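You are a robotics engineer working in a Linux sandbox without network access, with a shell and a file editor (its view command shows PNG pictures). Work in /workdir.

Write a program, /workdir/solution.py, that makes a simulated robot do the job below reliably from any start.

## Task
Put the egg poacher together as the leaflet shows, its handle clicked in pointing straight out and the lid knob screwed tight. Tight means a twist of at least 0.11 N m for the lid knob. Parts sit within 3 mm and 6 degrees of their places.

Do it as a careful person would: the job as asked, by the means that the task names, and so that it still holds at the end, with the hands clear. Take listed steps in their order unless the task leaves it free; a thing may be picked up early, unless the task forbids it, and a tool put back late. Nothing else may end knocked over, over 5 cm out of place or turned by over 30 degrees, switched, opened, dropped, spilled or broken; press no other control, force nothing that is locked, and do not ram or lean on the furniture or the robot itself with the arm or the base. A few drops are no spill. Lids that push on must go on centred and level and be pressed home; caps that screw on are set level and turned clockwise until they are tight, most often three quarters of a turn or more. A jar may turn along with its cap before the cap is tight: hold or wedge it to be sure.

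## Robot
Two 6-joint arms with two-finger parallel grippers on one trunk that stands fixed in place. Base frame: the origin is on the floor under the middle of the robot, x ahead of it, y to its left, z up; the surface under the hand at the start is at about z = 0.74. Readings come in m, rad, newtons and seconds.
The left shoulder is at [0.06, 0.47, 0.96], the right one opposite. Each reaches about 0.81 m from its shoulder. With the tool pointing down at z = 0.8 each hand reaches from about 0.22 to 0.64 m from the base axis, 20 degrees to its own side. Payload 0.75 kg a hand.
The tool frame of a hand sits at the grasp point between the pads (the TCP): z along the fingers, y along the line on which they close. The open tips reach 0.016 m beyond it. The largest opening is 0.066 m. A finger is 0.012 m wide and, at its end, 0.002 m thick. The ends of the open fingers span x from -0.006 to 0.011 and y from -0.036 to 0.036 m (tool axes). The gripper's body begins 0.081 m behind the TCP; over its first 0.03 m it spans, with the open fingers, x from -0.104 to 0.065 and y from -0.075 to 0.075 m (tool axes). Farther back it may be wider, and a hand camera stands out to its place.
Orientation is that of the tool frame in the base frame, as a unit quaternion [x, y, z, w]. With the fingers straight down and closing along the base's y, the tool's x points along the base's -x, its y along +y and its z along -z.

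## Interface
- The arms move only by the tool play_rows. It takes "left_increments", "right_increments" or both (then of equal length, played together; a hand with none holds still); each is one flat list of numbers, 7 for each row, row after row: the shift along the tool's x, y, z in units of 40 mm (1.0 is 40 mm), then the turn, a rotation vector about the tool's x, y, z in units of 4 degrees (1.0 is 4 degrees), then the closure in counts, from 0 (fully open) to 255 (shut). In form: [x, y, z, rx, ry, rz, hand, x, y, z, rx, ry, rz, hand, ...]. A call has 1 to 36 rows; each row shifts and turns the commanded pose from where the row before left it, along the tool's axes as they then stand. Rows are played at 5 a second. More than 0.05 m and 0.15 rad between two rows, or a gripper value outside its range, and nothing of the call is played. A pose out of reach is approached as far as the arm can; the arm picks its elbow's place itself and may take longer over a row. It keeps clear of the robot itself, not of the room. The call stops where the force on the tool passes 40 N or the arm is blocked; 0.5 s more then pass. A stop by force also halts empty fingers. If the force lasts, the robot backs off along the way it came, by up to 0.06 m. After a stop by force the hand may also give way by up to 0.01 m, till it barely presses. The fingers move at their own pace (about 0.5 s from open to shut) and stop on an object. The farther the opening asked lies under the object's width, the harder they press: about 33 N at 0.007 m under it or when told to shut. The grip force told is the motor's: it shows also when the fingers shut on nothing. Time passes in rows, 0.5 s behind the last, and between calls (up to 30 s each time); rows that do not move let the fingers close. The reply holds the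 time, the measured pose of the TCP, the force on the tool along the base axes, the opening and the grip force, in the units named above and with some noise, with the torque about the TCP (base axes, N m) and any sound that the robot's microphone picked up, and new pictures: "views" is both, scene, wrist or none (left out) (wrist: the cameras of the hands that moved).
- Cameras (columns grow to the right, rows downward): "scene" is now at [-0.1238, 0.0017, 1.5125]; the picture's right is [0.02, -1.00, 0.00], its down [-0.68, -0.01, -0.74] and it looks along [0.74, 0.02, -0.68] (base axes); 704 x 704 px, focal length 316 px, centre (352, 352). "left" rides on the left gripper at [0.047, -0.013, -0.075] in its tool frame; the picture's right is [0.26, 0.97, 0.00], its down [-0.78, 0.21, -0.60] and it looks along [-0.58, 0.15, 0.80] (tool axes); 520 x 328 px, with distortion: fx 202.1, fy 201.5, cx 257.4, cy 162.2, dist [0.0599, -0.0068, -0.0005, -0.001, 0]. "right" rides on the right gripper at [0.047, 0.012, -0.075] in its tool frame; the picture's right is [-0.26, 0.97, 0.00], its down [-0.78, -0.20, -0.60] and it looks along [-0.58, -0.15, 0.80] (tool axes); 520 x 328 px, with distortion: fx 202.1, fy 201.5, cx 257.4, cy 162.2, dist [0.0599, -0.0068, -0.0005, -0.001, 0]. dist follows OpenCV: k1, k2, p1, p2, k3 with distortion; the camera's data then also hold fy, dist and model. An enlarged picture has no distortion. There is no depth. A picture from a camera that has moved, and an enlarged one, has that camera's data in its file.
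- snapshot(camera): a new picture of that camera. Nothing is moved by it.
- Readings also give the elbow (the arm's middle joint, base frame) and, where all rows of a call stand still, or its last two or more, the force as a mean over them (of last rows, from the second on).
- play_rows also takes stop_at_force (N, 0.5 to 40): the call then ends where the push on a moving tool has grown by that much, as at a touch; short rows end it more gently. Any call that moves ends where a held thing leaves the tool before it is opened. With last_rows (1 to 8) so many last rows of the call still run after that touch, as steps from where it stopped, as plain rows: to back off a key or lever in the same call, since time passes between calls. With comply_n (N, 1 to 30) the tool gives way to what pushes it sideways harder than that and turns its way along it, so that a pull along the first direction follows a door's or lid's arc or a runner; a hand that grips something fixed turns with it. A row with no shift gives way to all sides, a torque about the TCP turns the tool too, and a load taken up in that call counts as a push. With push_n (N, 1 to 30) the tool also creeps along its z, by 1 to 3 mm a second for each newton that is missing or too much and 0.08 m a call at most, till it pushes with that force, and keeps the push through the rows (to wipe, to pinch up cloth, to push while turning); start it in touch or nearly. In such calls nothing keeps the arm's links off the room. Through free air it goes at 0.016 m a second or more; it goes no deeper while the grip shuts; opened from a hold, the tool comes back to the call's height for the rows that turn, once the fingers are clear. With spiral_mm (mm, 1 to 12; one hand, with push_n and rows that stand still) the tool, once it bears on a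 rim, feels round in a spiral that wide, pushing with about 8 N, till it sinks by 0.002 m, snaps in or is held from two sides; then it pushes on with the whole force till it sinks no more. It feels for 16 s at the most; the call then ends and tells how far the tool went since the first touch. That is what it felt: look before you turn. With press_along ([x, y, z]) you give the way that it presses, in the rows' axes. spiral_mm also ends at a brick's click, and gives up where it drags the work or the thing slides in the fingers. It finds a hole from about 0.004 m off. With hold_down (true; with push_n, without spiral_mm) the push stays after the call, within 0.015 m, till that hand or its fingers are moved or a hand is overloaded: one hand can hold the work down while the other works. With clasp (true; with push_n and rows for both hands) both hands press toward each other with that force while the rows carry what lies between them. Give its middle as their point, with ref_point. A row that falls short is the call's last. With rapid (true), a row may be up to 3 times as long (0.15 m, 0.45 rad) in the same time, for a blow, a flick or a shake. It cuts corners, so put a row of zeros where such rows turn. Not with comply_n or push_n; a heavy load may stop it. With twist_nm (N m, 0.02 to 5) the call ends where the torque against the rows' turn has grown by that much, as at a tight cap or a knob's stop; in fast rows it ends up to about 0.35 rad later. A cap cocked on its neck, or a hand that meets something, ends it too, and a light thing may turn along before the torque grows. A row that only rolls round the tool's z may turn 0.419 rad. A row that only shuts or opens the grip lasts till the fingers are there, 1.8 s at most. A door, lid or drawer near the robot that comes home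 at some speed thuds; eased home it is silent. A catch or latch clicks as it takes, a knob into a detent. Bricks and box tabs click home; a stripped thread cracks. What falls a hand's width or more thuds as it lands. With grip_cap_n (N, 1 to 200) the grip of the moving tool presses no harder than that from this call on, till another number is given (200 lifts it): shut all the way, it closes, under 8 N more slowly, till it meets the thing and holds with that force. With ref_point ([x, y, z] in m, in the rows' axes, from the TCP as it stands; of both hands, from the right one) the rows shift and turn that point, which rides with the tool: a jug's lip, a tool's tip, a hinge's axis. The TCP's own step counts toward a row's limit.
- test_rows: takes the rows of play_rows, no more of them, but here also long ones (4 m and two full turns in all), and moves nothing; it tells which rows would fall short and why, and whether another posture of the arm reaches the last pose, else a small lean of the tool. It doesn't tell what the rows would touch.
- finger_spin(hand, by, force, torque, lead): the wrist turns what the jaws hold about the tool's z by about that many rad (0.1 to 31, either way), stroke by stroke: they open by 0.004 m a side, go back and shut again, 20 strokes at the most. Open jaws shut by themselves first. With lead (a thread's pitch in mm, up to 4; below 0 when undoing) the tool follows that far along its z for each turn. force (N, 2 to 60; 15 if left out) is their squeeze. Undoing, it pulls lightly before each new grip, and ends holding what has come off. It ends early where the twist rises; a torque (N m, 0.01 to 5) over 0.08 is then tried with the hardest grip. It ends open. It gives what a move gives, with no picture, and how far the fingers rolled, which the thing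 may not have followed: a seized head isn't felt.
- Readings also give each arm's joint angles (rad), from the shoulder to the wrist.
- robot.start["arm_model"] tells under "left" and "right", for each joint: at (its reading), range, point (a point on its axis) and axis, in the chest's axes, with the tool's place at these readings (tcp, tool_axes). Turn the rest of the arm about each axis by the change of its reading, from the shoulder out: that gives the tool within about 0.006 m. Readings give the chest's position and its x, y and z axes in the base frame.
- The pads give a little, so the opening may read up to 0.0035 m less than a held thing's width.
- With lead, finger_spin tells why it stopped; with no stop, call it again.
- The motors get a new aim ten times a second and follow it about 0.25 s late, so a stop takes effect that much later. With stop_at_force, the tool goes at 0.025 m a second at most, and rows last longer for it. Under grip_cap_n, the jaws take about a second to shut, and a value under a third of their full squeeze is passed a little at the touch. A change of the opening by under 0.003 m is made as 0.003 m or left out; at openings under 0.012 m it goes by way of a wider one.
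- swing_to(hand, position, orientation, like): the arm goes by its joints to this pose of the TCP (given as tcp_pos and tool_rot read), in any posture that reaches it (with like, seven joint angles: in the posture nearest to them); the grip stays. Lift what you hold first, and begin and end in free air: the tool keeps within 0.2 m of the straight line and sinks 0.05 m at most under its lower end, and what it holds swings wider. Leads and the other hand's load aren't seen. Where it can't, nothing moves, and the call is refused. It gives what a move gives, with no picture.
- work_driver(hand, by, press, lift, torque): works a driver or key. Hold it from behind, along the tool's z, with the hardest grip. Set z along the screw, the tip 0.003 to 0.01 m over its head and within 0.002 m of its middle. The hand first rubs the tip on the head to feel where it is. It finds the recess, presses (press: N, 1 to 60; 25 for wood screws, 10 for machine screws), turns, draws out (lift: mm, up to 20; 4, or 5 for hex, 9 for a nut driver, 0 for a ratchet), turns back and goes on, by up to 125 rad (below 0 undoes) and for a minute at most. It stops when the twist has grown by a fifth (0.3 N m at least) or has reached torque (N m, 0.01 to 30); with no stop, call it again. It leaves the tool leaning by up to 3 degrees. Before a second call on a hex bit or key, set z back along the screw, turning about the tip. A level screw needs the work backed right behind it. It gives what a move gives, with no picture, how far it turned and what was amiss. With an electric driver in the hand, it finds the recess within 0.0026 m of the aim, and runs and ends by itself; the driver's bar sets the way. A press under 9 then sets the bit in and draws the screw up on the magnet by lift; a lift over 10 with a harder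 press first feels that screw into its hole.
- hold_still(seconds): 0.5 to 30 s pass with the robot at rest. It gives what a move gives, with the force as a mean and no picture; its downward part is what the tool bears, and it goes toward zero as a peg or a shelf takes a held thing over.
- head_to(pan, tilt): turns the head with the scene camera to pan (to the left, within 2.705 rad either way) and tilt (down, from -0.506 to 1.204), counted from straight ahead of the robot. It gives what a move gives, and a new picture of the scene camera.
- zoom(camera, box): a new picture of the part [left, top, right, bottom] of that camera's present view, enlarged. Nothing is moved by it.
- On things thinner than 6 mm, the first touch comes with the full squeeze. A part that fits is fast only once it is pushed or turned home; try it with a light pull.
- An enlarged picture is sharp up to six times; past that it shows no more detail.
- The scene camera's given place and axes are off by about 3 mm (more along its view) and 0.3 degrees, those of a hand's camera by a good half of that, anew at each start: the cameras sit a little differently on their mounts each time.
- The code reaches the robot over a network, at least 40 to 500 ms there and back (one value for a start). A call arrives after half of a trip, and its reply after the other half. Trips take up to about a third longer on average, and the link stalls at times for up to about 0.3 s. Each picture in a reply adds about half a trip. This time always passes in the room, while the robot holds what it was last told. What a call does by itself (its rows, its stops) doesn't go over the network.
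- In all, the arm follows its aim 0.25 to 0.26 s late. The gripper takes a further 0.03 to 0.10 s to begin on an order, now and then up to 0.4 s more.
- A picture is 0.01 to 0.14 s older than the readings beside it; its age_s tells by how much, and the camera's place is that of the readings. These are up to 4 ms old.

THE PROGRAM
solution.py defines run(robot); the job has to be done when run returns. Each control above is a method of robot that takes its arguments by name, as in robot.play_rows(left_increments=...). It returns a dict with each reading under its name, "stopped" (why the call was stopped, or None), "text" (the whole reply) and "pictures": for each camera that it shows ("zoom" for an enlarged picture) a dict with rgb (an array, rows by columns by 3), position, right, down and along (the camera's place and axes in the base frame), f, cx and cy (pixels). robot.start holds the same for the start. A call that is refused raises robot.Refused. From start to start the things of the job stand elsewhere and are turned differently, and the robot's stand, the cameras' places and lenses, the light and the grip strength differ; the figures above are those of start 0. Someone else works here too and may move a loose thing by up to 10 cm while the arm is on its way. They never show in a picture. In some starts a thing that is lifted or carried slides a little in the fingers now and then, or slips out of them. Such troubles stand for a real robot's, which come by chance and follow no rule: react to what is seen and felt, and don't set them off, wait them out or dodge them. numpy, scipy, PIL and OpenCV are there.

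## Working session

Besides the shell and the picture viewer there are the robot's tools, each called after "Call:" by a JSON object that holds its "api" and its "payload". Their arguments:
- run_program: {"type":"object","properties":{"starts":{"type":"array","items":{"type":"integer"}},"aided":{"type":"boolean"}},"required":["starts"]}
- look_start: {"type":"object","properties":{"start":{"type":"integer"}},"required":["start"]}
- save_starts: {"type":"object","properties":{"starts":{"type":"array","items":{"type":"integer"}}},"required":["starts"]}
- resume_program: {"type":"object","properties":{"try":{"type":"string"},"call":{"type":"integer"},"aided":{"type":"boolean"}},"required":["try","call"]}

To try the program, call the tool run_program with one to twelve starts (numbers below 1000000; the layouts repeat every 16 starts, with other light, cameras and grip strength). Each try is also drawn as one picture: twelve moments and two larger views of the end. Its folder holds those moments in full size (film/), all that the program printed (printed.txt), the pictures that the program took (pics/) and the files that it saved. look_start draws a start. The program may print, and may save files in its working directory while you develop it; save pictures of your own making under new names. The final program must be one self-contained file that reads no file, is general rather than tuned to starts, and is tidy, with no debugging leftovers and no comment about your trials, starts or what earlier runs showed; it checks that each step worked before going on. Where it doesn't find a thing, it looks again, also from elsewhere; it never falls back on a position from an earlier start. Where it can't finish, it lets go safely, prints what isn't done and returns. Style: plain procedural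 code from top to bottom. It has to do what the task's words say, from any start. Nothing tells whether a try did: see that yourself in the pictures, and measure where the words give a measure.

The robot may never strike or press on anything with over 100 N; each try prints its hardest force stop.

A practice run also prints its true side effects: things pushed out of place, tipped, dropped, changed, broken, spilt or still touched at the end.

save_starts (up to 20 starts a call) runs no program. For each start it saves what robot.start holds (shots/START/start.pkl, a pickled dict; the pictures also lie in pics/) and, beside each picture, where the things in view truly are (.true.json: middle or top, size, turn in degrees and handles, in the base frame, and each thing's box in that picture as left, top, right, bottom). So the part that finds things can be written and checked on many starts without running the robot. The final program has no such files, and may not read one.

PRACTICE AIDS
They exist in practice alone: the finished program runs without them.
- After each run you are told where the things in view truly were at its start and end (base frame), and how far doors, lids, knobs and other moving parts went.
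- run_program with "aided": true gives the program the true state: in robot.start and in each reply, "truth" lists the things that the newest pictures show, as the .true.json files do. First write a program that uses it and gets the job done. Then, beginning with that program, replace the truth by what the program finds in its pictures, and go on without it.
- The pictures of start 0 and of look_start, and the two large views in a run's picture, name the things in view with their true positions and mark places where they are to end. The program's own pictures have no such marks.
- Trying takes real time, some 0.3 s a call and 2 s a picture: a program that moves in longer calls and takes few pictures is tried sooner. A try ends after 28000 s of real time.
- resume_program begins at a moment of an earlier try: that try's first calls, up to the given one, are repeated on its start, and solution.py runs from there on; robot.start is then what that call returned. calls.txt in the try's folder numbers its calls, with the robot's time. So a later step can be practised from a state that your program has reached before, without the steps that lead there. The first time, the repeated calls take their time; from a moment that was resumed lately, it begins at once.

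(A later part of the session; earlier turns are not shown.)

```bash
cd /workdir; cat src/e_arms.py
```

```text
# ---------------------------------------------------------------- the arms

DOWN = spin(180, [0, 1, 0])
REACH = 0.592
OPEN = 66 * MM
LEAN_PLAY = np.radians(2.5) ** 2 * np.eye(2)
PADS = np.array([4, 0, 10]) * MM
PARKED = {"left": frame([0.22, 0.55, 1.05]) @ DOWN, "right": frame([0.22, -0.58, 1.05]) @ DOWN}


class Mishap(Exception):
    """A step has not gone as it should."""


def act(job, control, **arguments):
    job.now = getattr(job.robot, control)(**arguments)
    job.snapped |= "heard: snap" in job.now["text"]
    return job.now


def read_pose(job, hand):
    return frame(job.now[hand + "_tcp_pos"], Rotation.from_quat(job.now[hand + "_tool_rot"]).as_rotvec())


def arm_of(hand, T):
    """From the shoulder to the wrist, for one or many poses of the tool."""
    return T[..., :3, 3] - 0.2 * T[..., :3, 2] - SHOULDER[hand]


def bearing(hand, T):
    arm = arm_of(hand, T)
    return np.degrees(np.arctan2(arm[..., 1], arm[..., 0]))


def roll_of(hand, T):
    """About how far the wrist's last joint is turned, in degrees."""
    return wrap(bearing(hand, T) - yaw_of(T @ DOWN))


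def slopes(hand, T):
    """How steeply, in rad, the line from the shoulder to the wrist rises, and how steeply the forearm does."""
    arm = arm_of(hand, T)
    line = np.arcsin(unit(arm)[2])
    return line, line - np.arccos(min(np.linalg.norm(arm) / 0.606, 1))


def lean_axes(hand, T):
    """The two axes round which the hand leans from where it is read: the wrist's hinge and the forearm."""
    out, slope = heading(bearing(hand, T)), slopes(hand, T)[1]
    return np.c_[np.cross(UP, out), np.cos(slope) * out + np.sin(slope) * UP]


def true_pose(job, hand, read):
    return moved(read, turn=lean_axes(hand, read) @ job.lean[hand])


def tool(job, hand):
    return true_pose(job, hand, read_pose(job, hand))


def within_reach(hand, T, reach=REACH):
    """A pose of the tool, leant outward as far as the arm needs to get there."""
    for _ in range(80):
        if np.linalg.norm(arm_of(hand, T)) <= reach:
            break
        T = moved(T, turn=np.radians(0.5) * unit(np.cross(T[:3, 2], arm_of(hand, T))))
    return T


def to_read(job, hand, T):
    """What the readings say when the tool truly is at T."""
    return within_reach(hand, moved(T, turn=-lean_axes(hand, T) @ job.lean[hand]))


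def play(job, hand, steps, **options):
    """Plays steps (shift and turn in the tool's axes) with the hand's present grip."""
    grip = round(255 * (1 - job.opening[hand] / OPEN))
    rows = [[*step[:3] / 0.04, *np.degrees(step[3:]) / 4, grip] for step in np.array(steps, float)]
    for first in range(0, len(rows), 36):
        flat = [float(value) for row in rows[first:first + 36] for value in row]
        if act(job, "play_rows", views="none", **{hand + "_increments": flat}, **options)["stopped"]:
            return job.now["stopped"]
    return None


def path(hand, start, end, pace):
    """The poses of the rows on a straight line. The wrist unwinds the way that keeps it within its range, and the
    rows are shorter where the arm is nearly stretched and the elbow would have to whip round."""
    twist = yaw_of(within(start, end))
    unwound = roll_of(hand, end) - roll_of(hand, start) - wrap(bearing(hand, end) - bearing(hand, start))
    twist += 360 * round((unwound - twist) / 360)
    swing, shift = gap(np.eye(4), within(start, end) @ spin(-twist))[3:], end[:3, 3] - start[:3, 3]

    def poses(shares):
        return np.array([moved(start @ frame(rotvec=s * swing) @ spin(s * twist), s * shift) for s in shares])

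    shares = np.linspace(0, 1, 21)
    bend = np.arccos(np.minimum(np.linalg.norm(arm_of(hand, poses(shares)), axis=1) / 0.606, 0.99))
    even = max(np.linalg.norm(shift) / pace, np.hypot(np.linalg.norm(swing), np.radians(twist)) / 0.11, 0.01) / 20
    rows = np.r_[0, np.cumsum(np.maximum(np.abs(np.diff(np.log(bend))) / 0.08, even))]
    return poses(np.interp(np.linspace(0, rows[-1], 2 + int(rows[-1]))[1:], rows, shares))


def follow(job, hand, goals, pace=25 * MM):
    """Moves the tool from where it is along straight lines through some poses."""
    poses = [read_pose(job, hand)]
    for goal in goals:
        poses += list(path(hand, poses[-1], to_read(job, hand, goal), pace))
    stopped = play(job, hand, [gap(np.eye(4), within(a, b)) for a, b in zip(poses, poses[1:] + poses[-1:])])
    if stopped:
        raise Mishap(f"the {hand} hand was stopped: {stopped}")


def set_fingers(job, hand, opening):
    job.opening[hand] = min(opening, OPEN)
    play(job, hand, np.zeros((4, 6)))
    return job.now[hand + "_opening"]


def rise_to(job, hand, goal):
    """Moves up to a pose, and once more if the soft joints have left the tool far below it."""
    follow(job, hand, [goal], 10 * MM)
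    if tool(job, hand)[2, 3] < goal[2, 3] - 10 * MM:
        follow(job, hand, [goal], 10 * MM)


def slant(hand, T):
    """The line on which to come down to a pose of the tool: from a little farther out, so that the shoulder and the
    elbow both keep turning."""
    return UP + np.clip(-np.tan(slopes(hand, T)).mean(), 0, 0.12) * heading(bearing(hand, T))


def step_down(job, hand, goal):
    """Moves the tool a little way down to a pose. Tells whether something bears it there. The joints' friction shows
    as an upward force too, so the most that has shown in the first stretch of the way down is left out."""
    follow(job, hand, [goal], 8 * MM)
    force, top, free = job.now[hand + "_ft_force"][2], *job.descent[hand]
    if top - tool(job, hand)[2, 3] > 30 * MM and free > -np.inf:
        return force > free + 4
    job.descent[hand] = top, max(free, force)
    return force > 14


def lower(job, hand, goal, way):
    """Comes down onto a pose along a line. The soft joints are true only while none of them turns back, so it
    goes in steps that all lead down, each putting right most of what is left aside. Tells how far off it ends."""
    job.descent[hand] = tool(job, hand)[2, 3], -np.inf
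    for _ in range(24):
        error = gap(true_pose(job, hand, to_read(job, hand, goal)), tool(job, hand))
        height, aside = error[2], error[:3] - error[2] * way / way[2]
        depth = np.clip(0.3 * height, 2.5 * MM, 12 * MM)
        shift, turn = (0.7, 0.2) if height < 15 * MM else (0.9, 0.8)
        if height < 1.2 * MM or step_down(job, hand, moved(tool(job, hand), -shift * aside - depth * way / way[2],
                                                           -turn * error[3:])):
            break
    return gap(goal, tool(job, hand))[:3]


def sink(job, hand, most):
    """Lets the tool go on down, by so much at most. Tells whether it has come to be borne."""
    floor, way = tool(job, hand)[2, 3] - most, slant(hand, tool(job, hand))
    for _ in range(10 + int(most / (2 * MM))):
        if step_down(job, hand, moved(tool(job, hand), -2.5 * MM * way)):
            return True
        if tool(job, hand)[2, 3] < floor:
            break
    return False


def posts_at(part, T):
    """The room that a part takes up at a pose, as upright posts (x, y, top, r) in the base frame."""
    tops, feet = carry(T, part.posts[:, :3]), carry(T, part.posts[:, :3] * [1, 1, 0])
    top = np.maximum(tops[:, 2], feet[:, 2]) + part.posts[:, 3] * np.sin(np.radians(tilt_of(T)))
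    return np.c_[(tops + feet)[:, :2] / 2, top, part.posts[:, 3]]


def posts_round(job, *but):
    """The posts of everything on the table but some parts."""
    return np.vstack([posts_at(BOARD, job.board)]
                     + [posts_at(PARTS[name], T) for name, T in job.places.items() if name not in but])


def travel(job, hand, goal, pace=25 * MM):
    """Takes the tool, and what it holds, up, across and down to a pose, just clear of all that stands on the way."""
    here, name = tool(job, hand), job.held[hand]
    load = np.vstack([FINGERTIPS.points] + ([carry(job.grasp[hand], PARTS[name].points)] if name else []))
    hang = max(-(load @ T[2, :3]).min() for T in (here, *path(hand, here, goal, pace)))
    posts, line = posts_round(job, name), np.linspace(here[:2, 3], goal[:2, 3], 20)
    apart = np.linalg.norm(posts[:, None, :2] - line, axis=2).min(1) - posts[:, 3]
    level = posts[apart < 0.06 + np.linalg.norm(load, axis=1).max(), 2].max(initial=BOARD_TOP) + hang + 30 * MM
    follow(job, hand, [moved(T, max(level - T[2, 3], 0) * UP) for T in (here, goal)] + [goal], pace)


def park(job, hand):
    if np.linalg.norm(gap(tool(job, hand), PARKED[hand])[:3]) > 0.04:
        here = tool(job, hand)
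        follow(job, hand, [moved(here, max(0.95 - here[2, 3], 0) * UP), PARKED[hand]], 35 * MM)
        job.lean_spread[hand] += LEAN_PLAY


# ---------------------------------------------------------------- the hands' cameras

def camera_frame(pic):
    axes = np.c_[pic["right"], pic["down"], pic["along"]]
    return frame(pic["position"], Rotation.from_matrix(axes).as_rotvec())


def measure_mount(job, hand, pic):
    """Notes where the camera is said to sit on the hand, and where the open fingertips in its picture show it to."""
    pic, read = prepare(pic), read_pose(job, hand)
    job.lens[hand] = {key: pic[key] for key in ("f", "cx", "cy")}
    job.mount_told[hand] = within(read, camera_frame(pic))
    tips = locate(pic, FINGERTIPS, [read], 4 * MM, loose(2, 0.15, 0.15))
    job.mount[hand] = within(tips.pose if tips.score > FAIR else read, camera_frame(pic))


def place_camera(job, hand, pic):
    pic["tool"] = true_pose(job, hand, pic["read"])
    pic["right"], pic["down"], pic["along"], pic["position"] = (pic["tool"] @ job.mount[hand])[:3].T


def hand_picture(job, hand, points=None):
    """A picture from a hand's camera, enlarged round some points if they are given and close together. It holds the
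    camera's and the tool's true poses, and leaves out the fingers."""
    box = np.array([0, 0, 520, 328])
    if points is not None:
        lens = {**job.lens[hand], "read": read_pose(job, hand)}
        place_camera(job, hand, lens)
        pixels = np.clip(project(lens, points), box[:2], box[2:])
        half = np.maximum((np.ptp(pixels, axis=0) / 2 + 12) / box[2:], 0.17).max() * box[2:]
        middle = np.clip((pixels.min(0) + pixels.max(0)) / 2, half, box[2:] - half)
        box = np.r_[middle - half, middle + half] if half[0] < 210 else box
    if box[2] - box[0] < 520:
        pic = prepare(job.robot.zoom(camera=hand, box=[float(v) for v in box])["pictures"]["zoom"])
    else:
        pic = prepare(job.robot.snapshot(camera=hand)["pictures"][hand])
    pic["read"] = camera_frame(pic) @ np.linalg.inv(job.mount_told[hand])
    place_camera(job, hand, pic)
    for side in (1, -1):
        corners = (np.array(FINGER_HULL) * MM + [0, job.now[hand + "_opening"] / 2, 0]) * [1, side, 1]
        blot(pic, pic["free"], carry(pic["tool"], np.vstack([np.linspace(a, b, 8) for a in corners for b in corners])))
    return pic


def learn_lean(job, hand, pic, fit, known, doubt):
    """Corrects the hand's lean by how a part of known tilt (within doubt, in rad) shows in its picture."""
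    axes = lean_axes(hand, pic["read"])[:2]
    spread = job.lean_spread[hand] + np.radians(0.4) ** 2 * np.eye(2)
    gain = spread @ axes.T @ np.linalg.inv(axes @ spread @ axes.T + 4 * fit.spread[3:5, 3:5] + doubt ** 2 * np.eye(2))
    job.lean[hand] = job.lean[hand] + gain @ np.cross(fit.pose[:3, 2], known[:3, 2])[:2]
    job.lean_spread[hand] = spread - gain @ axes @ spread
    seen = within(pic["tool"], fit.pose)
    place_camera(job, hand, pic)
    return pic["tool"] @ seen


def core_of(part, T):
    """The points of a part that matter most for gripping it or fitting it."""
    return carry(T, part.points[part.points[:, 0] < 45 * MM] if part is HANDLE else part.points)


def sight(job, hand, name, finely=False):
    """Measures a part's place with a hand's camera, which also tells how the hand leans.
    A fitted part is found along with the pan and the rest, and then measured by itself."""
    pic = hand_picture(job, hand, core_of(PARTS[name], job.places[name]) if finely else None)
    whole = "pan" if name in job.seated else name
    part, known = assembly(job, pic) if whole == "pan" else PARTS[whole], job.places[whole]
    covers = covers_of(job, whole, job.seated if whole == "pan" else ())
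    level = tilt_of(known) < 0.5
    while True:
        unsure = job.lean_spread[hand].trace() > np.radians(2) ** 2
        leans = np.radians(grid(3.5, 3.5, 3.5).reshape(-1, 3)) if unsure else np.zeros((1, 3))
        guesses = [moved(moved(pic["tool"], turn=lean) @ within(pic["tool"], known), up * MM * UP)
                   for lean in leans for up in range(-12, 13, 4)]
        spread = loose(8, 3 if unsure or not level else 1.5, 4, 4)
        fit = locate(pic, part, guesses, 20 * MM, spread, covers, 16 if unsure else 7)
        if unsure or fit.score > 0.58:
            break
        job.lean_spread[hand] += LEAN_PLAY
    if part.radius < 50 * MM and not finely:
        fit = best_turn(pic, part, fit, spread, covers)
    if fit.score < 0.42:
        raise Mishap(f"the {name} is not where it was")
    T = fit.pose
    if part is not HANDLE and part is not KNOB:
        T = learn_lean(job, hand, pic, fit, known, (0.25 if level else 1.5) * MM / part.radius)
    if level:
        T = levelled(refine(pic, part, T, levelled(T), loose(3, 0.15, 3), covers, (3, 2, 2)).pose)
    put(job, whole, T)
    if whole == "pan" and job.seated:
        single_out(job, pic, name)


def sight_load(job, hand):
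    """Measures how the held part sits in the fingers. The pads square it up, so it can mainly pivot and slide.
    A cup held by its tab's edges can swivel too; its turn is that which puts the hidden tab between the pads."""
    name = job.held[hand]
    pic = hand_picture(job, hand, core_of(PARTS[name], tool(job, hand) @ job.grasp[hand]))
    axes, T = pic["tool"][:3, :3], pic["tool"] @ job.grasp[hand]
    pads = carry(pic["tool"], PADS)
    mapping = np.block([[axes, np.cross(axes.T, T[:3, 3] - pads).T], [np.zeros((3, 3)), axes]])
    spread = mapping @ np.diag(np.r_[np.array([2, 0.5, 2]) * MM, np.radians([0.7, 2.5, 1.5])] ** 2) @ mapping.T
    fit = refine(pic, PARTS[name], T, T, spread)
    for pivots, margin in (((-5, 0, 5), 1.1), (range(-30, 31, 5), 1.25)):
        if fit.score < SURE:
            slid = [pic["tool"] @ frame(PADS + down * MM * UP) @ spin(pivot, [0, 1, 0]) @ frame(-PADS) @ job.grasp[hand]
                    for down in range(-3, 13, 3) for pivot in pivots]
            other = locate(pic, PARTS[name], slid, 6 * MM, spread, keep=8)
            fit = other if merit(other) > margin * merit(fit) else fit
    if fit.score < 0.35:
        raise Mishap(f"the {name} does not show in the {hand} hand")
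    by_tab_edges = name in CUPS and 12 * MM < job.now[hand + "_opening"] < 18 * MM
    swivelled = [within(pic["tool"], fit.pose) @ spin(a) for a in (np.arange(-15, 15, 0.5) if by_tab_edges else [0])]
    job.grasp[hand] = min(swivelled, key=lambda grasp: abs(carry(grasp, TAB * MM)[1]))
```

```bash
cd /workdir; cat src/f_plans.py src/g_handling.py
```

```text
# ---------------------------------------------------------------- choosing grips and places

HANDLE_SEAT = frame(np.array([117.3, 0, 22.6]) * MM)
FROM_BELOW = (-150, -135, -120, 120, 135, 150)
GRIPPER = np.array([(x, y, z) for z, xs, ys in [(16, (-2, 10), (0, 2)), (6, (-4, 12), (0, 6)), (-4, (-5, 13), (0, 10)),
                                                (-14, (-7, 4, 15), (0, 14)), (-28, (-12, 3, 18), (0, 20)),
                                                (-42, (-17, 2, 21), (0, 26)), (-81, (-104, -50, 10, 65), (-10, 42))]
                    for x in xs for y in ys]) * MM


def grips(name):
    """The ways to take a part: the tool's poses in the part's frame, the part's width there and each way's cost."""
    part, tilts = PARTS[name], range(-10, 46, 5)
    if part is PAN:
        ways = [(100 * heading(a) + 53 * UP, a + turn, tilt, 3, 0)
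                for a in range(30, 331, 10) for turn in (90, -90) for tilt in range(0, 31, 10)]
    elif part is HANDLE:
        ways = [((2, 0, 24), 180, tilt, 22.5, 0) for tilt in range(-30, 31, 10)]
    elif part is CUP:
        ways = [(TAB, a, tilt, 3.2 if a % 180 else 16, 0 if a % 180 else 3)
                for a in (0, 90, 180, 270) for tilt in range(-30, 31, 5)]
        ways += [(28 * heading(a) + 25 * UP, a + turn, tilt, 6.5, 12)
                 for a in range(60, 301, 30) for turn in (90, -90) for tilt in (-15, 0, 15)]
        ways += [(13 * UP, a, tilt, 50.5, 0) for a in range(0, 360, 15) for tilt in FROM_BELOW]
    elif part is KNOB:
        ways = [(16 * UP - 4 * heading(a) * (abs(tilt) < 40), a, tilt, 41, 0)
                for a in range(15, 360, 30) for tilt in (*range(-60, 61, 15), *FROM_BELOW)]
    else:
        height, width = (20, 18) if part is INSERT else (48, 28)
        ways = [((0, 0, height), a, tilt, width, 0) for a in range(0, 360, 15) for tilt in tilts]
    poses = [frame(np.array(point) * MM) @ spin(turn) @ spin(-tilt, [0, 1, 0]) @ DOWN @ frame(-PADS)
             for point, turn, tilt, _, _ in ways]
    return np.array(poses), np.array([way[3] for way in ways]) * MM, np.array([way[4] for way in ways])


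def strain(job, hand, poses, openings, posts):
    """How awkward each pose of the tool is: too far, too near, leaning, twisted or close to things."""
    arm = arm_of(hand, poses) + 35 * MM * UP
    far = np.linalg.norm(arm, axis=-1) + 0.2 * job.lean[hand][0]
    cost = (np.maximum(far - 0.575, 0) / (7 * MM)) ** 2 + (np.maximum(0.2 - np.hypot(*arm.T[:2]).T, 0) / 0.01) ** 2
    roll = np.abs(roll_of(hand, poses))
    cost += ((180 - tilt_of(poses)) / 20) ** 2 + (roll / 150) ** 2 + (np.maximum(roll - 150, 0) / 3) ** 2
    for side in (1, -1):
        hull = (GRIPPER + np.asarray(openings)[..., None, None] * [0, 0.5, 0]) * [1, side, 1]
        points = hull @ np.swapaxes(poses[..., :3, :3], -1, -2) + poses[..., None, :3, 3]
        clear = points[..., 2] - surface_under(job, points)
        for x, y, top, radius in posts:
            beside = np.hypot(points[..., 0] - x, points[..., 1] - y) - radius
            clear = np.minimum(clear, np.maximum(beside, points[..., 2] - top))
        cost += (np.maximum(6 * MM - clear.min(-1), 0) / (1.5 * MM)) ** 2
    return cost


def seats(job, name):
    """The poses in which a part is assembled as the leaflet shows, all equally good."""
    pan = job.places["pan"]
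    if name == "handle":
        return np.array([pan @ HANDLE_SEAT])
    if name == "insert":
        return np.array([pan @ frame(42.5 * MM * UP) @ spin(a) for a in range(0, 360, 90)])
    if name in CUPS:
        holes = [job.places["insert"] @ spin(a) @ frame([52 * MM, 0, -22 * MM]) for a in range(45, 360, 90)]
        filled = [job.places[cup][:3, 3] for cup in CUPS if cup in job.seated and cup != name]
        return np.array([T for T in holes if all(np.linalg.norm(T[:3, 3] - point) > 0.03 for point in filled)])
    base = pan @ frame(51 * MM * UP) if name == "lid" else job.places["lid"] @ frame(55 * MM * UP)
    return np.array([base @ spin(a) for a in range(0, 360, 15)])


def obstacles(job, name, T):
    """The posts that the fingers must keep off when a part is at T. Over the pan, the pan itself is not one."""
    x, y, z = (T - job.places["pan"])[:3, 3]
    over_pan = np.hypot(x, y) < (0.125 if z > 15 * MM else 0.09)
    return posts_round(job, name, *(["pan", *job.seated] if over_pan else []))


def choose_grip(job, hand, name, goals, upright=False, here=None):
    """The easiest way for a hand to take a part, from its place or from here, to one of the goals: its cost, the
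    tool's pose in the part's frame, the part's width in the fingers and the goal. Upright asks for the tool to be
    along the part's axis. The pan is best drawn by that side of its rim which goes ahead."""
    poses, widths, costs = grips(name)
    here, openings = job.places[name] if here is None else here, widths + 14 * MM
    costs = costs + strain(job, hand, here @ poses, openings, obstacles(job, name, here))
    costs = costs + upright * 100 * (180 - tilt_of(poses))
    if name == "pan":
        costs = costs - 4 * unit(poses[:, :2, 3]) @ unit(within(here, goals[0])[:2, 3])
    best = np.argsort(costs)[:40]
    ends = strain(job, hand, goals[:, None] @ poses[best], openings[best], obstacles(job, name, goals[0]))
    turning = (wrap(yaw_of(goals) - yaw_of(here)) / 120) ** 2
    total = costs[best] + ends + turning[:, None]
    goal, way = np.unravel_index(total.argmin(), total.shape)
    return SimpleNamespace(cost=total.min(), pose=poses[best[way]], width=widths[best[way]], goal=goals[goal])


def room(own, shifts, posts):
    """The least distance in plan between some posts, moved by each of the shifts, and other posts."""
    apart = own[:, None, :2] + shifts[:, None, None, :2] - posts[:, :2]
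    return (np.linalg.norm(apart, axis=-1) - own[:, None, 3] - posts[:, 3]).min((1, 2))


def from_shoulder(hand, points):
    return np.linalg.norm((points - SHOULDER[hand])[..., :2], axis=-1)


def crowding(job, name, room_to):
    """What the things round about add to the cost of some choices, and for each part whether it is to be cleared
    away for them. room_to gives each choice's distance to the posts of a thing."""
    cost, in_the_way = 1000 * (room_to("board", posts_at(BOARD, job.board)) < 8 * MM), {}
    for other, T in job.places.items():
        if other != name and not (name == "pan" and other in job.seated):
            small = PARTS[other].radius < 50 * MM and other not in job.seated
            clearing = 5 if small and PARTS[name].radius > 50 * MM else 25 if name == "pan" else np.inf
            wanted = (30 if name != "pan" else 24 if small else 14) * MM
            tight = (np.maximum(wanted - room_to(other, posts_at(PARTS[other], T)), 0) / (2 * MM)) ** 2
            cost, in_the_way[other] = cost + np.minimum(tight, clearing), tight > clearing
    return cost, in_the_way


def work_spot(job):
    """Where on the board the right hand can work on the pan from above: the pan's pose there, the parts to be
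    cleared away first, and the room to be kept free for it. It stays where it is unless much is gained."""
    pan = job.places["pan"]
    shifts = grid(0.25, 0.25, 4 * MM).reshape(-1, 3)
    far, way = from_shoulder("right", pan[:3, 3] + shifts), np.linalg.norm(shifts, axis=1)
    fit = (inside_board(job, pan[:3, 3] + shifts) > 72 * MM) & (far < 0.56) & (way > 15 * MM) | (way == 0)
    shifts, far, way = shifts[fit], far[fit], way[fit]
    body, handle = posts_at(PAN, pan), posts_at(HANDLE, pan @ HANDLE_SEAT)

    def room_to(other, posts):
        passing = np.min([room(body, share * shifts, posts) for share in (0.25, 0.5, 0.75, 1)], axis=0)
        passing[way == 0] = 1
        if other == "handle":
            return np.minimum(passing, room(body, shifts, posts[:1]) - 14 * MM)
        if other == "board":
            return passing
        return np.minimum(passing, room(handle, shifts, posts) - (other == "lid") * 8 * MM)

    cost, in_the_way = crowding(job, "pan", room_to)
    drawing = (way > 0) * (6 + 5 * job.shifts["pan"])
    best = np.argmin(cost + (np.maximum(far - 0.495, 0) / 0.012) ** 2 + 20 * way + drawing)
    shift = np.r_[shifts[best], 0]
    kept_free = np.vstack([body + share * shift for share in (0, 0.5, 1)] + [handle + shift])
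    return moved(pan, shifts[best]), [other for other in in_the_way if in_the_way[other][best]], kept_free


def righted(T):
    """The turn in which to put down a part that lies as T. One that is upside down can only be laid on its side."""
    return moved(T, -T[:3, 3], np.radians(85) * unit(np.cross(T[:3, 2], UP))) if tilt_of(T) > 110 else np.eye(4)


def free_spot(job, hand, name, kept_free=()):
    """Where a hand can stand a part within the right hand's reach: the part's poses there and the small parts to be
    cleared away first."""
    part, here = PARTS[name], carry(job.places[name], PARTS[name].middle)
    big = part.radius > 50 * MM
    spots = (WORK_AREA + grid(0.26, 0.55, 8 * MM)).reshape(-1, 3)
    edge = inside_board(job, spots)
    flat = (edge > (45 if big else 30) * MM) | (edge < -part.radius - 10 * MM)
    spots = spots[flat & (spots[:, 0] > 0.265 + part.radius) & (spots[:, 1] > -0.56)]
    own = np.array([[0, 0, 0, part.radius]])
    easy, scale = (0.58, 0.028) if big else (0.52, 0.015)
    cost = 8 * np.linalg.norm(spots - here, axis=1)
    for arm in {hand, "right"}:
        far = from_shoulder(arm, spots)
        cost += (np.maximum(far - easy, 0) / scale) ** 2 + (np.maximum(0.28 - far, 0) / 0.01) ** 2
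    if len(kept_free):
        cost += (np.maximum(32 * MM - room(own, spots, kept_free), 0) / (2 * MM)) ** 2
    tight, in_the_way = crowding(job, name, lambda other, posts: room(own, spots, posts))
    best = np.argmin(cost + tight)
    level, turned = float(surface_under(job, spots[best])), righted(job.places[name])
    goals = np.array([resting(part, spin(a) @ turned, spots[best], level) for a in range(0, 360, 15)])
    return goals, [other for other in in_the_way if in_the_way[other][best]]


# ---------------------------------------------------------------- taking and placing

def way_in(hand, T):
    """The slant, kept to the gap between the fingers."""
    return unit(slant(hand, T) - T[2, 1] * T[:3, 1])


def take_hold(job, hand, name, goals, upright=False):
    """Looks at a part from close by and grips it in a way that suits one of the goals. Tells which goal."""
    job.opening[hand] = OPEN
    job.touched.add(name)
    job.misses[name] += 1
    for _ in range(3):
        grip, assumed = choose_grip(job, hand, name, goals, upright), job.places[name]
        if tilt_of(assumed @ grip.pose) < 110:
            raise Mishap(f"the {name} cannot be taken as it lies")
        travel(job, hand, assumed @ grip.pose @ frame(-65 * MM * UP))
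        sight(job, hand, name)
        if np.linalg.norm(gap(assumed, job.places[name])[3:]) < np.radians(10):
            break
    T = job.places[name] @ grip.pose
    follow(job, hand, [moved(T, 40 * MM * unit(way_in(hand, T) - T[:3, 2]))], 10 * MM)
    sight(job, hand, name, finely=True)
    T = job.places[name] @ grip.pose
    set_fingers(job, hand, grip.width + 16 * MM)
    for height in (45 * MM, 60 * MM, None):
        if np.linalg.norm(lower(job, hand, T, way_in(hand, T))) < 3.8 * MM:
            break
        if height is None:
            raise Mishap(f"the {hand} hand does not get down to the {name}")
        rise_to(job, hand, moved(T, height * way_in(hand, T)))
        sight(job, hand, name, finely=True)
        T = job.places[name] @ grip.pose
    opening = set_fingers(job, hand, 0.0)
    if not max(grip.width - 5.5 * MM, 1.5 * MM) < opening < grip.width + (9 if name == "pan" else 2.5) * MM:
        raise Mishap(f"the {hand} hand has missed the {name}")
    job.held[hand], job.misses[name] = name, 0
    job.grasp[hand] = frame(within(tool(job, hand), T)[:3, 3] * [1, 0, 1]) @ np.linalg.inv(grip.pose)
    return grip.goal


def pick_up(job, hand, name, goals, upright=False):
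    goal = take_hold(job, hand, name, goals, upright)
    T = tool(job, hand)
    outward = heading(bearing(hand, T))
    follow(job, hand, [within_reach(hand, moved(T, 35 * MM * UP + 4 * MM * outward), 0.582)], 10 * MM)
    rise_to(job, hand, within_reach(hand, moved(T, 60 * MM * UP - 4 * MM * outward), 0.572))
    sight_load(job, hand)
    return goal


def holding(job, hand, T):
    """The tool's pose that puts what it holds at T."""
    return T @ np.linalg.inv(job.grasp[hand])


def let_go(job, hand):
    """Opens the fingers a little and draws them up and away."""
    name, T = job.held[hand], tool(job, hand)
    if name:
        job.places[name], job.held[hand] = T @ job.grasp[hand], None
    follow(job, hand, [moved(T, 5 * MM * UP)])
    set_fingers(job, hand, job.now[hand + "_opening"] + 16 * MM)
    out = moved(T, 40 * MM * way_in(hand, T))
    follow(job, hand, [out, moved(out, 30 * MM * UP)], 10 * MM)
    job.opening[hand] = OPEN


def set_down(job, hand, goal):
    """Stands what a hand holds on the table."""
    way = slant(hand, holding(job, hand, goal))
    travel(job, hand, moved(holding(job, hand, goal), 55 * MM * way))
    with suppress(Mishap):
        sight_load(job, hand)
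    lower(job, hand, moved(holding(job, hand, goal), 8 * MM * way), way)
    sink(job, hand, 24 * MM)
    let_go(job, hand)


def shift(job, name, kept_free=()):
    """Stands a part where the right hand can easily take it, or first clears that place. A cup whose turn has come
    is stood so that it can be taken to a hole as it is."""
    choices = []
    for hand in ("right", "left"):
        goals, crowd = free_spot(job, hand, name, kept_free)
        if name in CUPS and "insert" in job.seated and tilt_of(goals[0]) < 1:
            onward = np.array([choose_grip(job, "right", name, seats(job, name), here=goal).cost for goal in goals])
            goals = goals[onward < onward.min() + 1.5]
        choices.append((choose_grip(job, hand, name, goals).cost, hand, goals, crowd))
    _, hand, goals, crowd = min(choices)
    if crowd:
        shift(job, crowd[0], posts_at(PARTS[name], goals[0]))
    else:
        set_down(job, hand, pick_up(job, hand, name, goals))


def draw_pan(job, goal):
    """Slides the pan over the board by its rim."""
    take_hold(job, "right", "pan", goal[None])
    job.shifts["pan"] += 1
    way = gap(job.places["pan"], goal)[:3] * [1, 1, 0]
    end = moved(tool(job, "right"), way)
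    count = 1 + int(np.linalg.norm(way) / (30 * MM))
    for k in range(count):
        follow(job, "right", [moved(end, way * ((k + 1) / count - 1))], 8 * MM)
    let_go(job, "right")
```

```bash
cd /workdir; cat src/h_steps.py; cat t27.py; cat dev_tail.py
```

```text
# ---------------------------------------------------------------- the leaflet's steps

# How far over its seat a part meets the seat's rim, and how far over it the part has surely gone past that rim.
RIM = {"handle": 12.4 * MM, "insert": 15.5 * MM, **dict.fromkeys(CUPS, 20 * MM), "lid": 7 * MM, "knob": 11 * MM}
PAST_RIM = {"handle": 6 * MM, "insert": 4 * MM, **dict.fromkeys(CUPS, 5 * MM), "lid": 3.2 * MM, "knob": 8 * MM}
THREAD = 4 * 360


def look_at_seat(job, name, T):
    """Measures the place of what a part goes onto. The empty hand looks from nearly the posture T in which it will
    come back with the part, so that the arm's errors cancel, but drawn back so far that its camera sees the whole."""
    base = base_of(name)
    back = unit(T[:3, 0] * [1, 1, 0])
    view = moved(T, 60 * MM * UP + np.clip((job.places[base][:3, 3] - T[:3, 3]) @ back + 55 * MM, 0, 80 * MM) * back)
    travel(job, "right", moved(view, 30 * MM * UP))
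    sight(job, "right", base)
    follow(job, "right", [view], 10 * MM)
    sight(job, "right", base)


def fetch(job, name):
    """Picks a part up with the right hand, having looked at its seat. Tells the seat."""
    base, upright = base_of(name), name == "knob"
    grip = choose_grip(job, "right", name, seats(job, name), upright)
    seat = within(job.places[base], grip.goal)
    look_at_seat(job, name, grip.goal @ grip.pose)
    seat, lean = job.places[base] @ seat, job.lean["right"]
    pick_up(job, "right", name, seat[None], upright)
    job.lean["right"] = lean
    return seat


def load_pose(job):
    return tool(job, "right") @ job.grasp["right"]


def spot_pan(job, radius):
    """The pan's close-up and its fit, within radius of where the last survey found it, and the pose that the held
    part would have in that picture if the arm were true."""
    last = job.surveyed["pan"][0]
    pic = close_up(job, carry(last, [0.04, 0, 0.04]))
    load = last @ within(job.places["pan"], load_pose(job))
    covers = [(PARTS[job.held["right"]], load)]
    return pic, locate(pic, assembly(job, pic, GROUPS["pan"]), [last], radius, loose(5, 0.05, 2, 0.1), covers), load


def twist_of_insert(job, pic, pan, load):
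    """By how many degrees the scene camera shows the held insert to be turned farther than the hand takes it to be."""
    guesses = [moved(load, rise * MM * UP) @ spin(a) for rise in (-6, 0, 6) for a in range(-8, 9, 4)]
    fit = locate(pic, INSERT, guesses, 10 * MM, loose(4, 2, 3), keep=9)
    return np.degrees(gap(load, fit.pose)[5] - gap(job.surveyed["pan"][0], pan.pose)[5]) if fit.score > 0.4 else 0.0


def miss(job, seat):
    """How far beside its seat the scene camera shows the held part to be as it rests on the seat's rim, and where it
    shows the pan."""
    name = job.held["right"]
    pic, pan, load = spot_pan(job, 20 * MM)
    base, seat = (pan.pose @ within(job.places["pan"], T) for T in (job.places[base_of(name)], seat))
    load[2, 3] = min(load[2, 3], seat[2, 3] + RIM[name])
    covers = [(PARTS[base_of(name)], base)] if name != "knob" else []
    fit = locate(pic, PARTS[name], [load], 8 * MM, loose(4, 1, 1, 0.3), covers)
    return np.clip(gap(seat, fit.pose)[:3] * [1, 1, 0], -20 * MM, 20 * MM), pan.pose


def press(job, force, steps, **options):
    """Plays steps while the right hand presses straight down."""
    down = [float(v) for v in -read_pose(job, "right")[2, :3]]
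    return play(job, "right", steps, push_n=force, press_along=down, **options)


def is_in(job, seat):
    """Whether the held part has gone past its seat's rim all round. It may have slid in the fingers, so it looks."""
    name = job.held["right"]
    if name in ("insert", "lid") or load_pose(job)[2, 3] - seat[2, 3] > PAST_RIM[name]:
        sight_load(job, "right")
    cocked = name in ("insert", "lid") and tilt_of(load_pose(job)) > (2.5 if name == "lid" else 6)
    return load_pose(job)[2, 3] - seat[2, 3] < PAST_RIM[name] and not cocked


def put_on(job, name):
    """Fetches a part and brings it down into its seat. Where it catches on the rim, it feels for the opening or
    tries again with a better aim, which follows the pan if that is nudged. Tells the seat."""
    seat = aim = fetch(job, name)
    pan, above = job.surveyed["pan"][0], (RIM[name] + 4 * MM) * UP
    for attempt in range(5):
        way = slant("right", holding(job, "right", aim))
        (rise_to if attempt else travel)(job, "right", moved(holding(job, "right", aim), above + 60 * MM * way))
        pic, seen, load = spot_pan(job, (20 if attempt else 6) * MM)
        nudge = seen.pose @ within(job.places["pan"], seat) - pan @ within(job.places["pan"], seat)
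        if seen.score < 0.35 or np.linalg.norm(nudge[:2, 3]) > (10 if attempt else 3) * MM:
            raise Mishap("the pan has been moved")
        if attempt:
            aim, pan = moved(aim, nudge[:3, 3] * [1, 1, 0]), seen.pose
        elif name == "insert":
            back = spin(-twist_of_insert(job, pic, seen, load))
            put(job, "pan", job.places["pan"] @ back)
            seat = aim = seat @ back
        sight_load(job, "right")
        short = lower(job, "right", moved(holding(job, "right", aim), above), way)
        if np.linalg.norm(short[:2]) > 1.5 * MM and attempt < 2:
            continue
        sink(job, "right", RIM[name] + 12 * MM)
        for feeling in ({}, {"spiral_mm": 5}):
            if name in ("handle", "knob") and not is_in(job, seat):
                press(job, 7, np.zeros((6, 6)), **feeling)
        if is_in(job, seat):
            return seat
        off, pan = miss(job, seat)
        aim = moved(seat, gap(seat, load_pose(job))[:3] * [1, 1, 0] - off)
    raise Mishap(f"the {name} does not go into its seat")


def note_seated(job, name, seat):
    job.held["right"], job.places[name] = None, seat
    job.seated.append(name)


def roll(degrees, rows):
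    """Steps that turn the tool about its own axis, clockwise as seen from behind it."""
    return np.tile([0, 0, 0, 0, 0, np.radians(degrees) / rows], (rows, 1))


def straighten_handle(job):
    """Swings the handle about its peg till it points straight out, for the pan may have turned as the peg went in."""
    for _ in range(6):
        pic, pan, load = spot_pan(job, 30 * MM)
        load[2, 3] = pan.pose[2, 3] + HANDLE_SEAT[2, 3] + 2 * MM
        handle = locate(pic, HANDLE, [load @ spin(a) for a in (-3, 0, 3)], 12 * MM, loose(4, 0.7, 2, 0.7))
        if pan.score < 0.35 or handle.score < 0.3:
            break
        skew = skew_of(pan.pose, handle.pose)
        if abs(skew) < 2 or job.snapped:
            return
        play(job, "right", roll(skew, 6))
    raise Mishap("the handle cannot be set straight")


def click_in_handle(job):
    """Sets the handle's peg into the pan's lug and presses, harder each time, till it is heard to snap in."""
    job.snapped = False
    seat = put_on(job, "handle")
    straighten_handle(job)
    for force in (14, 20, 25, 30, 30):
        if not job.snapped:
            press(job, force, np.zeros((8, 6)))
    if not job.snapped:
        raise Mishap("the handle does not click in")
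    note_seated(job, "handle", seat)
    let_go(job, "right")


def grip_knob_anew(job, at):
    """Eases off, opens the fingers, stands the hand upright, turns it back by whole lobes to about a roll of the
    wrist, and grips again."""
    sunk = job.places["knob"][2, 3] + 28 * MM - tool(job, "right")[2, 3]
    pressed = (2 if job.now["stopped"] else 6) * MM
    follow(job, "right", [moved(tool(job, "right"), (pressed + np.clip(sunk + 2 * MM, -2 * MM, 5 * MM)) * UP)])
    set_fingers(job, "right", 56 * MM)
    if tilt_of(tool(job, "right") @ DOWN) > 2:
        follow(job, "right", [levelled(tool(job, "right") @ DOWN) @ DOWN])
    play(job, "right", roll(30 * round((at - roll_of("right", tool(job, "right"))) / 30), 12))
    height = tool(job, "right")[2, 3] - job.places["knob"][2, 3]
    if not 36 * MM < set_fingers(job, "right", 0.0) < 44 * MM or not 15 * MM < height < 39 * MM:
        raise Mishap("the right hand has lost its grip on the knob")


def turn_knob(job, force, steps, torque):
    """Turns the gripped knob on while pressing on it. Tells how far it went, and whether the twist stopped it."""
    before = roll_of("right", tool(job, "right"))
    stopped = press(job, force, steps, twist_nm=torque)
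    turn = roll_of("right", tool(job, "right")) - before
    job.turned += turn
    return turn, "torque grew" in (stopped or "")


def tighten_knob(job):
    """Screws the gripped knob down, stroke by stroke, till the twist rises. Then it tightens it slowly, pressing so
    that the lid cannot turn along, till it turns no farther. That counts only at the end of the thread."""
    for count in range(12):
        if count or tilt_of(tool(job, "right") @ DOWN) > 2 or roll_of("right", tool(job, "right")) > 100:
            grip_knob_anew(job, -120)
        stroke = 120 - roll_of("right", tool(job, "right"))
        stopped = turn_knob(job, 4, roll(stroke, min(36, round(stroke / 6.5))), 0.08)[1]
        if stopped and job.turned < THREAD - 90:
            raise Mishap("the knob catches before it is down")
        for _ in range(3 if stopped else 0):
            grip_knob_anew(job, 0)
            press(job, 10, np.zeros((6, 6)))
            turn, stopped = turn_knob(job, 10, roll(36, 36), 0.17)
            if not stopped:
                break
            if turn < 3:
                job.tight = True
                return let_go(job, "right")
    raise Mishap("the knob does not get tight")


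def next_step(job):
    """Does the next thing that the leaflet asks for, or that makes way for it."""
    far = from_shoulder("right", job.places["pan"][:3, 3])
    if far > 0.58 and job.seated[-1:] == ["lid"]:
        return shift(job, job.seated.pop())
    if not job.seated or far > 0.56 and "lid" not in job.seated:
        goal, crowd, kept_free = work_spot(job)
        if crowd:
            return shift(job, crowd[0], kept_free)
        if gap(job.places["pan"], goal)[:3].any():
            return draw_pan(job, goal)
    if "knob" in job.seated:
        take_hold(job, "right", "knob", job.places["knob"][None], upright=True)
        job.held["right"] = None
        return tighten_knob(job)
    name = next(name for name in PARTS if name != "pan" and name not in job.seated)
    choices = [cup for cup in CUPS if cup not in job.seated] if name in CUPS else [name]
    cost, name = min((choose_grip(job, "right", name, seats(job, name), name == "knob").cost, name) for name in choices)
    if cost > (6.5 if name == "insert" else 10) * (1 + job.shifts[name]):
        job.shifts[name] += 1
        return shift(job, name)
    job.tries[name] += 1
    if name == "handle":
        return click_in_handle(job)
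    note_seated(job, name, put_on(job, name))
    return tighten_knob(job) if name == "knob" else let_go(job, "right")


def clear_hands(job):
    """Stands what a hand still holds on a free place of the table, and takes the hands up and away."""
    for hand, name in job.held.items():
        if name and name != "pan" and job.now[hand + "_opening"] > 0.3 * MM:
            rise_to(job, hand, moved(tool(job, hand), 50 * MM * UP))
            job.places[name] = tool(job, hand) @ job.grasp[hand]
            goals = free_spot(job, hand, name)[0]
            ends = np.array([holding(job, hand, goal) for goal in goals])
            set_down(job, hand, goals[strain(job, hand, ends, 0.05, posts_round(job, name)).argmin()])
        elif np.linalg.norm(gap(tool(job, hand), PARKED[hand])[:3]) > 0.04:
            let_go(job, hand)


def recover(job):
    """Clears the hands after a mishap. A part that cannot be stood on the table is at last let go where it is."""
    for attempt in range(4):
        try:
            return clear_hands(job)
        except (Mishap, job.robot.Refused) as mishap:
            print("While clearing the hands:", mishap)
            if attempt > 0:
                job.held = dict.fromkeys(SHOULDER)


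def begin(robot):
    job = SimpleNamespace(robot=robot, now=robot.start, places={}, surveyed={}, seated=[], doubted=set(), tight=False,
                          tries=dict.fromkeys(PARTS, 0), shifts=dict.fromkeys(PARTS, 0), misses=dict.fromkeys(PARTS, 0),
                          snapped=False, turned=0.0, touched=set(), mount={}, mount_told={}, lens={}, descent={},
                          grasp={},
                          held=dict.fromkeys(SHOULDER), opening=dict.fromkeys(SHOULDER, OPEN),
                          lean=dict.fromkeys(SHOULDER, np.zeros(2)),
                          lean_spread=dict.fromkeys(SHOULDER, np.radians(4) ** 2 * np.eye(2)))
    for hand in SHOULDER:
        measure_mount(job, hand, robot.start["pictures"][hand])
    job.scene = act(job, "head_to", pan=-0.1, tilt=0.86)["pictures"]["scene"]
    return job


def run(robot):
    job, mishaps = begin(robot), 0
    for _ in range(80):
        try:
            survey(job)
            if job.tight:
                break
            next_step(job)
        except (Mishap, robot.Refused) as mishap:
            print("Mishap:", mishap)
            mishaps += 1
            recover(job)
            if mishaps > 20:
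                break
    undone = [f"the {name} is not fitted" for name in PARTS if name != "pan" and name not in job.seated]
    undone += [f"the {name} may not sit right" for name in job.doubted if name in job.seated]
    undone += [] if job.tight else ["the knob is not tight"]
    print("Not done: " + "; ".join(undone) if undone else "The egg poacher is put together.")
from dv import *
import main, glob, pickle
from multiprocessing import Pool
def one(f):
    d=pickle.load(open(f,'rb')); job=SimpleNamespace(**d['job']); pic=prepare(d['pic']); pic['free']=d['pic']['free']
    if 'dist' not in pic: return None
    hand=min(('left','right'),key=lambda h:np.linalg.norm(np.array(d['now'][h+'_tcp_pos'])-pic['read'][:3,3])); name='cup '+f[-5]
    main.hand_picture=lambda *a: pic; T0=job.places[name]; place_camera(job,hand,pic)
    try: sight(job,hand,name)
    except Mishap: return f,'mishap'
    a,b=wrap(yaw_of(job.places[name])-yaw_of(T0)),wrap(yaw_of(d['T'])-yaw_of(T0))
    return f,(round(a,1),round(b,1),np.round(gap(d['T'],job.places[name])[:3]*1000,1))
if __name__=='__main__':
    with Pool(8) as p: R=[r for r in p.map(one,sorted(glob.glob('runs/02[67]*/d/*see_cup*.pkl'))) if r]
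    print(len(R))
    for f,r in R:
        if r=='mishap' or abs(r[0])>7 or abs(r[1])>7 or abs(r[2]).max()>3: print(f,r)
# ======================= development only =======================
import pickle, os, sys, time, traceback, functools, copy
sys.path.insert(0, '/workdir')
np.set_printoptions(precision=3, suppress=True, linewidth=200)
_log = open('log.txt', 'w'); _n = [0]; _depth = [0]; _last = {}; _pn = [0]; _t0 = time.time()
_calls = open('calls.pkl', 'wb'); os.makedirs('d', exist_ok=True)
def L(*a):
    _print('  ' * _depth[0] + ' '.join(str(x) for x in a), file=_log, flush=True)
import builtins; _print = builtins.print
def print(*a):
    L('PRINT', *a); _print(*a)
def _show(T): return f"{np.round(T[:3,3]*1000,1)} yaw {yaw_of(T):.1f} ax {np.round(np.degrees(np.arcsin(T[:2,2])),1)}"
def _over(pic, items, covers=(), text='', s=1):
    im = np.ascontiguousarray(pic['rgb'][:, :, ::-1]); im = cv2.resize(im, None, fx=s, fy=s, interpolation=cv2.INTER_CUBIC)
    for k, (part, T) in enumerate(items):
        P, u, n = outline(pic, part, T, covers)
        for v, o in zip(u, usable(pic, u)):
            if abs(v).max() < 2000: cv2.circle(im, tuple(int(round(((x + .5) * s - .5) * 16)) for x in v), 10, [(0, 255, 0), (255, 255, 0), (255, 0, 255)][k % 3] if o else (0, 0, 255), -1, cv2.LINE_AA, 4)
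    cv2.putText(im, text, (3, im.shape[0] - 6), 0, 0.45, (0, 0, 0), 3); cv2.putText(im, text, (3, im.shape[0] - 6), 0, 0.45, (0, 255, 0), 1)
    return im
def _slim(pic): return {k: v for k, v in pic.items() if k not in ('image', 'tensor')}
def _state(job): return copy.deepcopy({k: v for k, v in vars(job).items() if k not in ('robot',)})
class _Robot:
    def __init__(s, r): s._r = r; s.start = r.start; s.Refused = r.Refused
    def __getattr__(s, name):
        def call(**k):
            _n[0] += 1
            r = getattr(s._r, name)(**k); _last['reply'] = r
            pickle.dump((_n[0], name, k, {a: b for a, b in r.items() if a not in ('pictures', 'truth')}), _calls); _calls.flush()
            if r.get('truth'): _last['truth'] = r['truth']
            if name in ('zoom', 'snapshot'): return r
            h = 'left' if 'left_increments' in k or k.get('hand') == 'left' else 'right'
            rows = np.array(k.get(h + '_increments', [0] * 7)).reshape(-1, 7)
            extra = [l for l in r['text'].split('\n') if l.strip() and not l.startswith(('left_', 'right_', 'chest', 'head', 'time', 'left joints', 'right joints'))]
            opt = {a: b for a, b in k.items() if a not in ('views', h + '_increments', 'hand')}
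            T = frame(r[h + '_tcp_pos'], Rotation.from_quat(r[h + '_tool_rot']).as_rotvec())
            L(f"#{_n[0]} t{r['time']:.0f} {name[:4]} {h[0]} n{len(rows)} d{np.round(T[:3,:3] @ rows[:, :3].sum(0) * 40, 1)} g{rows[-1, 6]:.0f} -> {_show(T @ DOWN)} F{np.round(r[h + '_ft_force'], 1)} M{np.round(r[h + '_ft_torque'], 2)} op {r[h + '_opening'] * 1000:.1f}", opt or '', r['stopped'] or '', ' | '.join(extra))
            return r
        return call
def _wrap(name, after=None, before=None):
    f = globals()[name]
    @functools.wraps(f)
    def g(job, *a, **k):
        L('>', name, *[x if isinstance(x, str) else _show(x) if getattr(x, 'shape', 0) == (4, 4) else f'{x:.4f}' if isinstance(x, float) else '' for x in a]); _depth[0] += 1
        st = before(job, *a) if before else None; r = None
        try:
            r = f(job, *a, **k); return r
        finally:
            if after: after(job, st, r, *a)
            _depth[0] -= 1
    globals()[name] = g
def _keep(name, key):
    f = globals()[name]
    def g(*a, **k):
        _last[key] = f(*a, **k); return _last[key]
    globals()[name] = g
_keep('hand_picture', 'pic'); _keep('close_up', 'zoom'); _keep('refine', 'fit')
def _dump(job, st, name, T, tag, pic, covers=()):
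    _pn[0] += 1; f = f"d/{_pn[0]:03d}_{tag}_{name.replace(' ', '')}"
    sc = refine(pic, PARTS[name], T, T, loose(.01, .01, .01), covers, (2,)).score
    cv2.imwrite(f + '.jpg', _over(pic, [(PARTS[name], T)], covers, f'{f[2:]} {sc:.2f}'))
    pickle.dump({'pic': _slim(pic), 'job': st, 'T': T, 'now': {k: v for k, v in job.now.items() if k != 'pictures'}, 'truth': _last.get('truth')}, open(f + '.pkl', 'wb'))
    return f'{f} score {sc:.2f}'
def _light(job, *a):
    s = _state(job); s.pop('scene', None); s['now'] = {k: v for k, v in s['now'].items() if k != 'pictures'}; return s
def _a_sight(job, st, r, hand, name, *a):
    T = job.places[name]; d = gap(st['places'][name], T)
    L(_dump(job, st, name, T, 'see', _last['pic'], covers_of(job, name)), _show(T), 'moved', np.round(d[:3] * 1000, 1), np.round(np.degrees(d[3:]), 1), 'lean', np.round(np.degrees(job.lean[hand]), 1))
def _a_load(job, st, r, hand, *a):
    name = st['held'][hand]; d = gap(frame(-PADS) @ st['grasp'][hand], frame(-PADS) @ job.grasp[hand])
    L(_dump(job, st, name, _last['pic']['tool'] @ job.grasp[hand], 'load', _last['pic']), 'grasp changed', np.round(d[:3] * 1000, 1), np.round(np.degrees(d[3:]), 1))
def _a_exam(job, st, r, ov, name, *a):
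    if r is not None: L(_dump(job, st, name, r.pose, 'exam', _last['zoom'], covers_of(job, name)), _show(r.pose), f'{r.score:.2f}')
def _b_survey(job):
    pickle.dump(_state(job), open(f'd/state_{_n[0]}.pkl', 'wb')); L('STATE', _n[0], f'real {time.time() - _t0:.0f}s')
_wrap('sight', _a_sight, _light); _wrap('sight_load', _a_load, _light); _wrap('examine', _a_exam, _light); _wrap('survey', None, _b_survey)
_wrap('lower', lambda job, st, r, *a: L('short', None if r is None else np.round(r * 1000, 1)))
for _f in ('take_hold', 'sink', 'set_down', 'shift', 'draw_pan', 'put_on', 'click_in_handle', 'tighten_knob', 'fetch', 'clear_hands', 'find_from_elsewhere'): _wrap(_f)
def _truth(name): return ' '.join(f"{t['name'].split()[-1]}{t['centre']}y{t['yaw']}t{t['tilt']}" for t in _last.get('truth', []) if t['name'].split()[-1] in ('pan', name.split()[0]))
_wrap('let_go')
_wrap('is_in', lambda job, st, r, seat: L('off seat', r, np.round(gap(seat, load_pose(job)) * [1000, 1000, 1000, 57, 57, 57], 1)))
_wrap('single_out', lambda job, st, r, pic, name: L('single', name, f'{r:.2f}', np.round(gap(st, job.places[name]) * [1000, 1000, 1000, 57, 57, 57], 1)[[0, 1, 2, 5]]), lambda job, pic, name: job.places[name])
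_wrap('miss', lambda job, st, r, seat: r is None or L('miss', np.round(r[0] * 1000, 1), _truth(job.held['right'])))
def _a_spot(job, st, r, *a): r and L(_dump(job, st, 'pan', r[1].pose, 'spot', r[0]), f'{r[1].score:.2f}', np.round(gap(job.surveyed['pan'][0], r[1].pose)[:3] * 1000, 1))
_wrap('spot_pan', _a_spot, _light)
def _a_sits(job, st, r, pic, name):
    T = _last['locate'].pose; seat = min(seats(job, name), key=lambda S: np.linalg.norm(gap(S, T) / np.repeat([MM, 0.1], 3)))
    L(_dump(job, st, name, T, 'sits', pic, covers_of(job, name)), name in job.seated and name not in job.doubted, np.round(gap(seat, T) * [1000, 1000, 1000, 57, 57, 57], 1))
_keep('locate', 'locate'); _wrap('check_seat', _a_sits, _light)
_wrap('track_pan', lambda job, st, r, *a: L('pan', _show(job.places['pan']), f"{_last['locate'].score:.2f}", _truth('pan')))
_begin = begin
def begin(robot):
    if robot.start['time'] > 1:
        import glob
        def near(f):
            now = pickle.load(open(f, 'rb'))['now']; return abs(now['time'] - robot.start['time']) + 1000 * np.abs(np.subtract(now['right_tcp_pos'], robot.start['right_tcp_pos'])).sum()
        f = min(sorted(glob.glob('/workdir/runs/*/d/state_*.pkl'))[-400:], key=near); _n[0] = int(f.split('_')[-1][:-4]); L('RESUME', f, near(f))
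        job = SimpleNamespace(**pickle.load(open(f, 'rb'))); job.robot = robot
        for k, v in dict(snapped=False, turned=0., touched=set(), misses=dict.fromkeys(PARTS, 0), doubted=set(), tight=False, tries=dict.fromkeys(PARTS, 0), shifts=dict.fromkeys(PARTS, 0)).items(): job.__dict__.setdefault(k, v)
        job.seated = list(job.seated); job.__dict__.setdefault('descent', {}); job.__dict__.setdefault('lens', dict.fromkeys(SHOULDER, dict(f=202., cx=257.4, cy=162.2)))
        if 'left_tcp_pos' in robot.start: job.now = robot.start
        return job
    return _begin(robot)
_run = run
def run(robot):
    try: _run(_Robot(robot))
    except Exception: L(traceback.format_exc()); print(traceback.format_exc()[-200:])
    L('END', f'real {time.time() - _t0:.0f}s')
_skew_of = skew_of
def skew_of(pan, handle):
    s = _skew_of(pan, handle); _pn[0] += 1; f = f"d/{_pn[0]:03d}_skew"; pic = _last['zoom']
    cv2.imwrite(f + '.jpg', _over(pic, [(PAN, pan), (HANDLE, handle)], (), f'{f[2:]} {s:.1f}'))
    L(f, f"skew {s:.1f} score {_last['locate'].score:.2f}", _show(pan), _show(handle), _truth('handle'))
    return s
```

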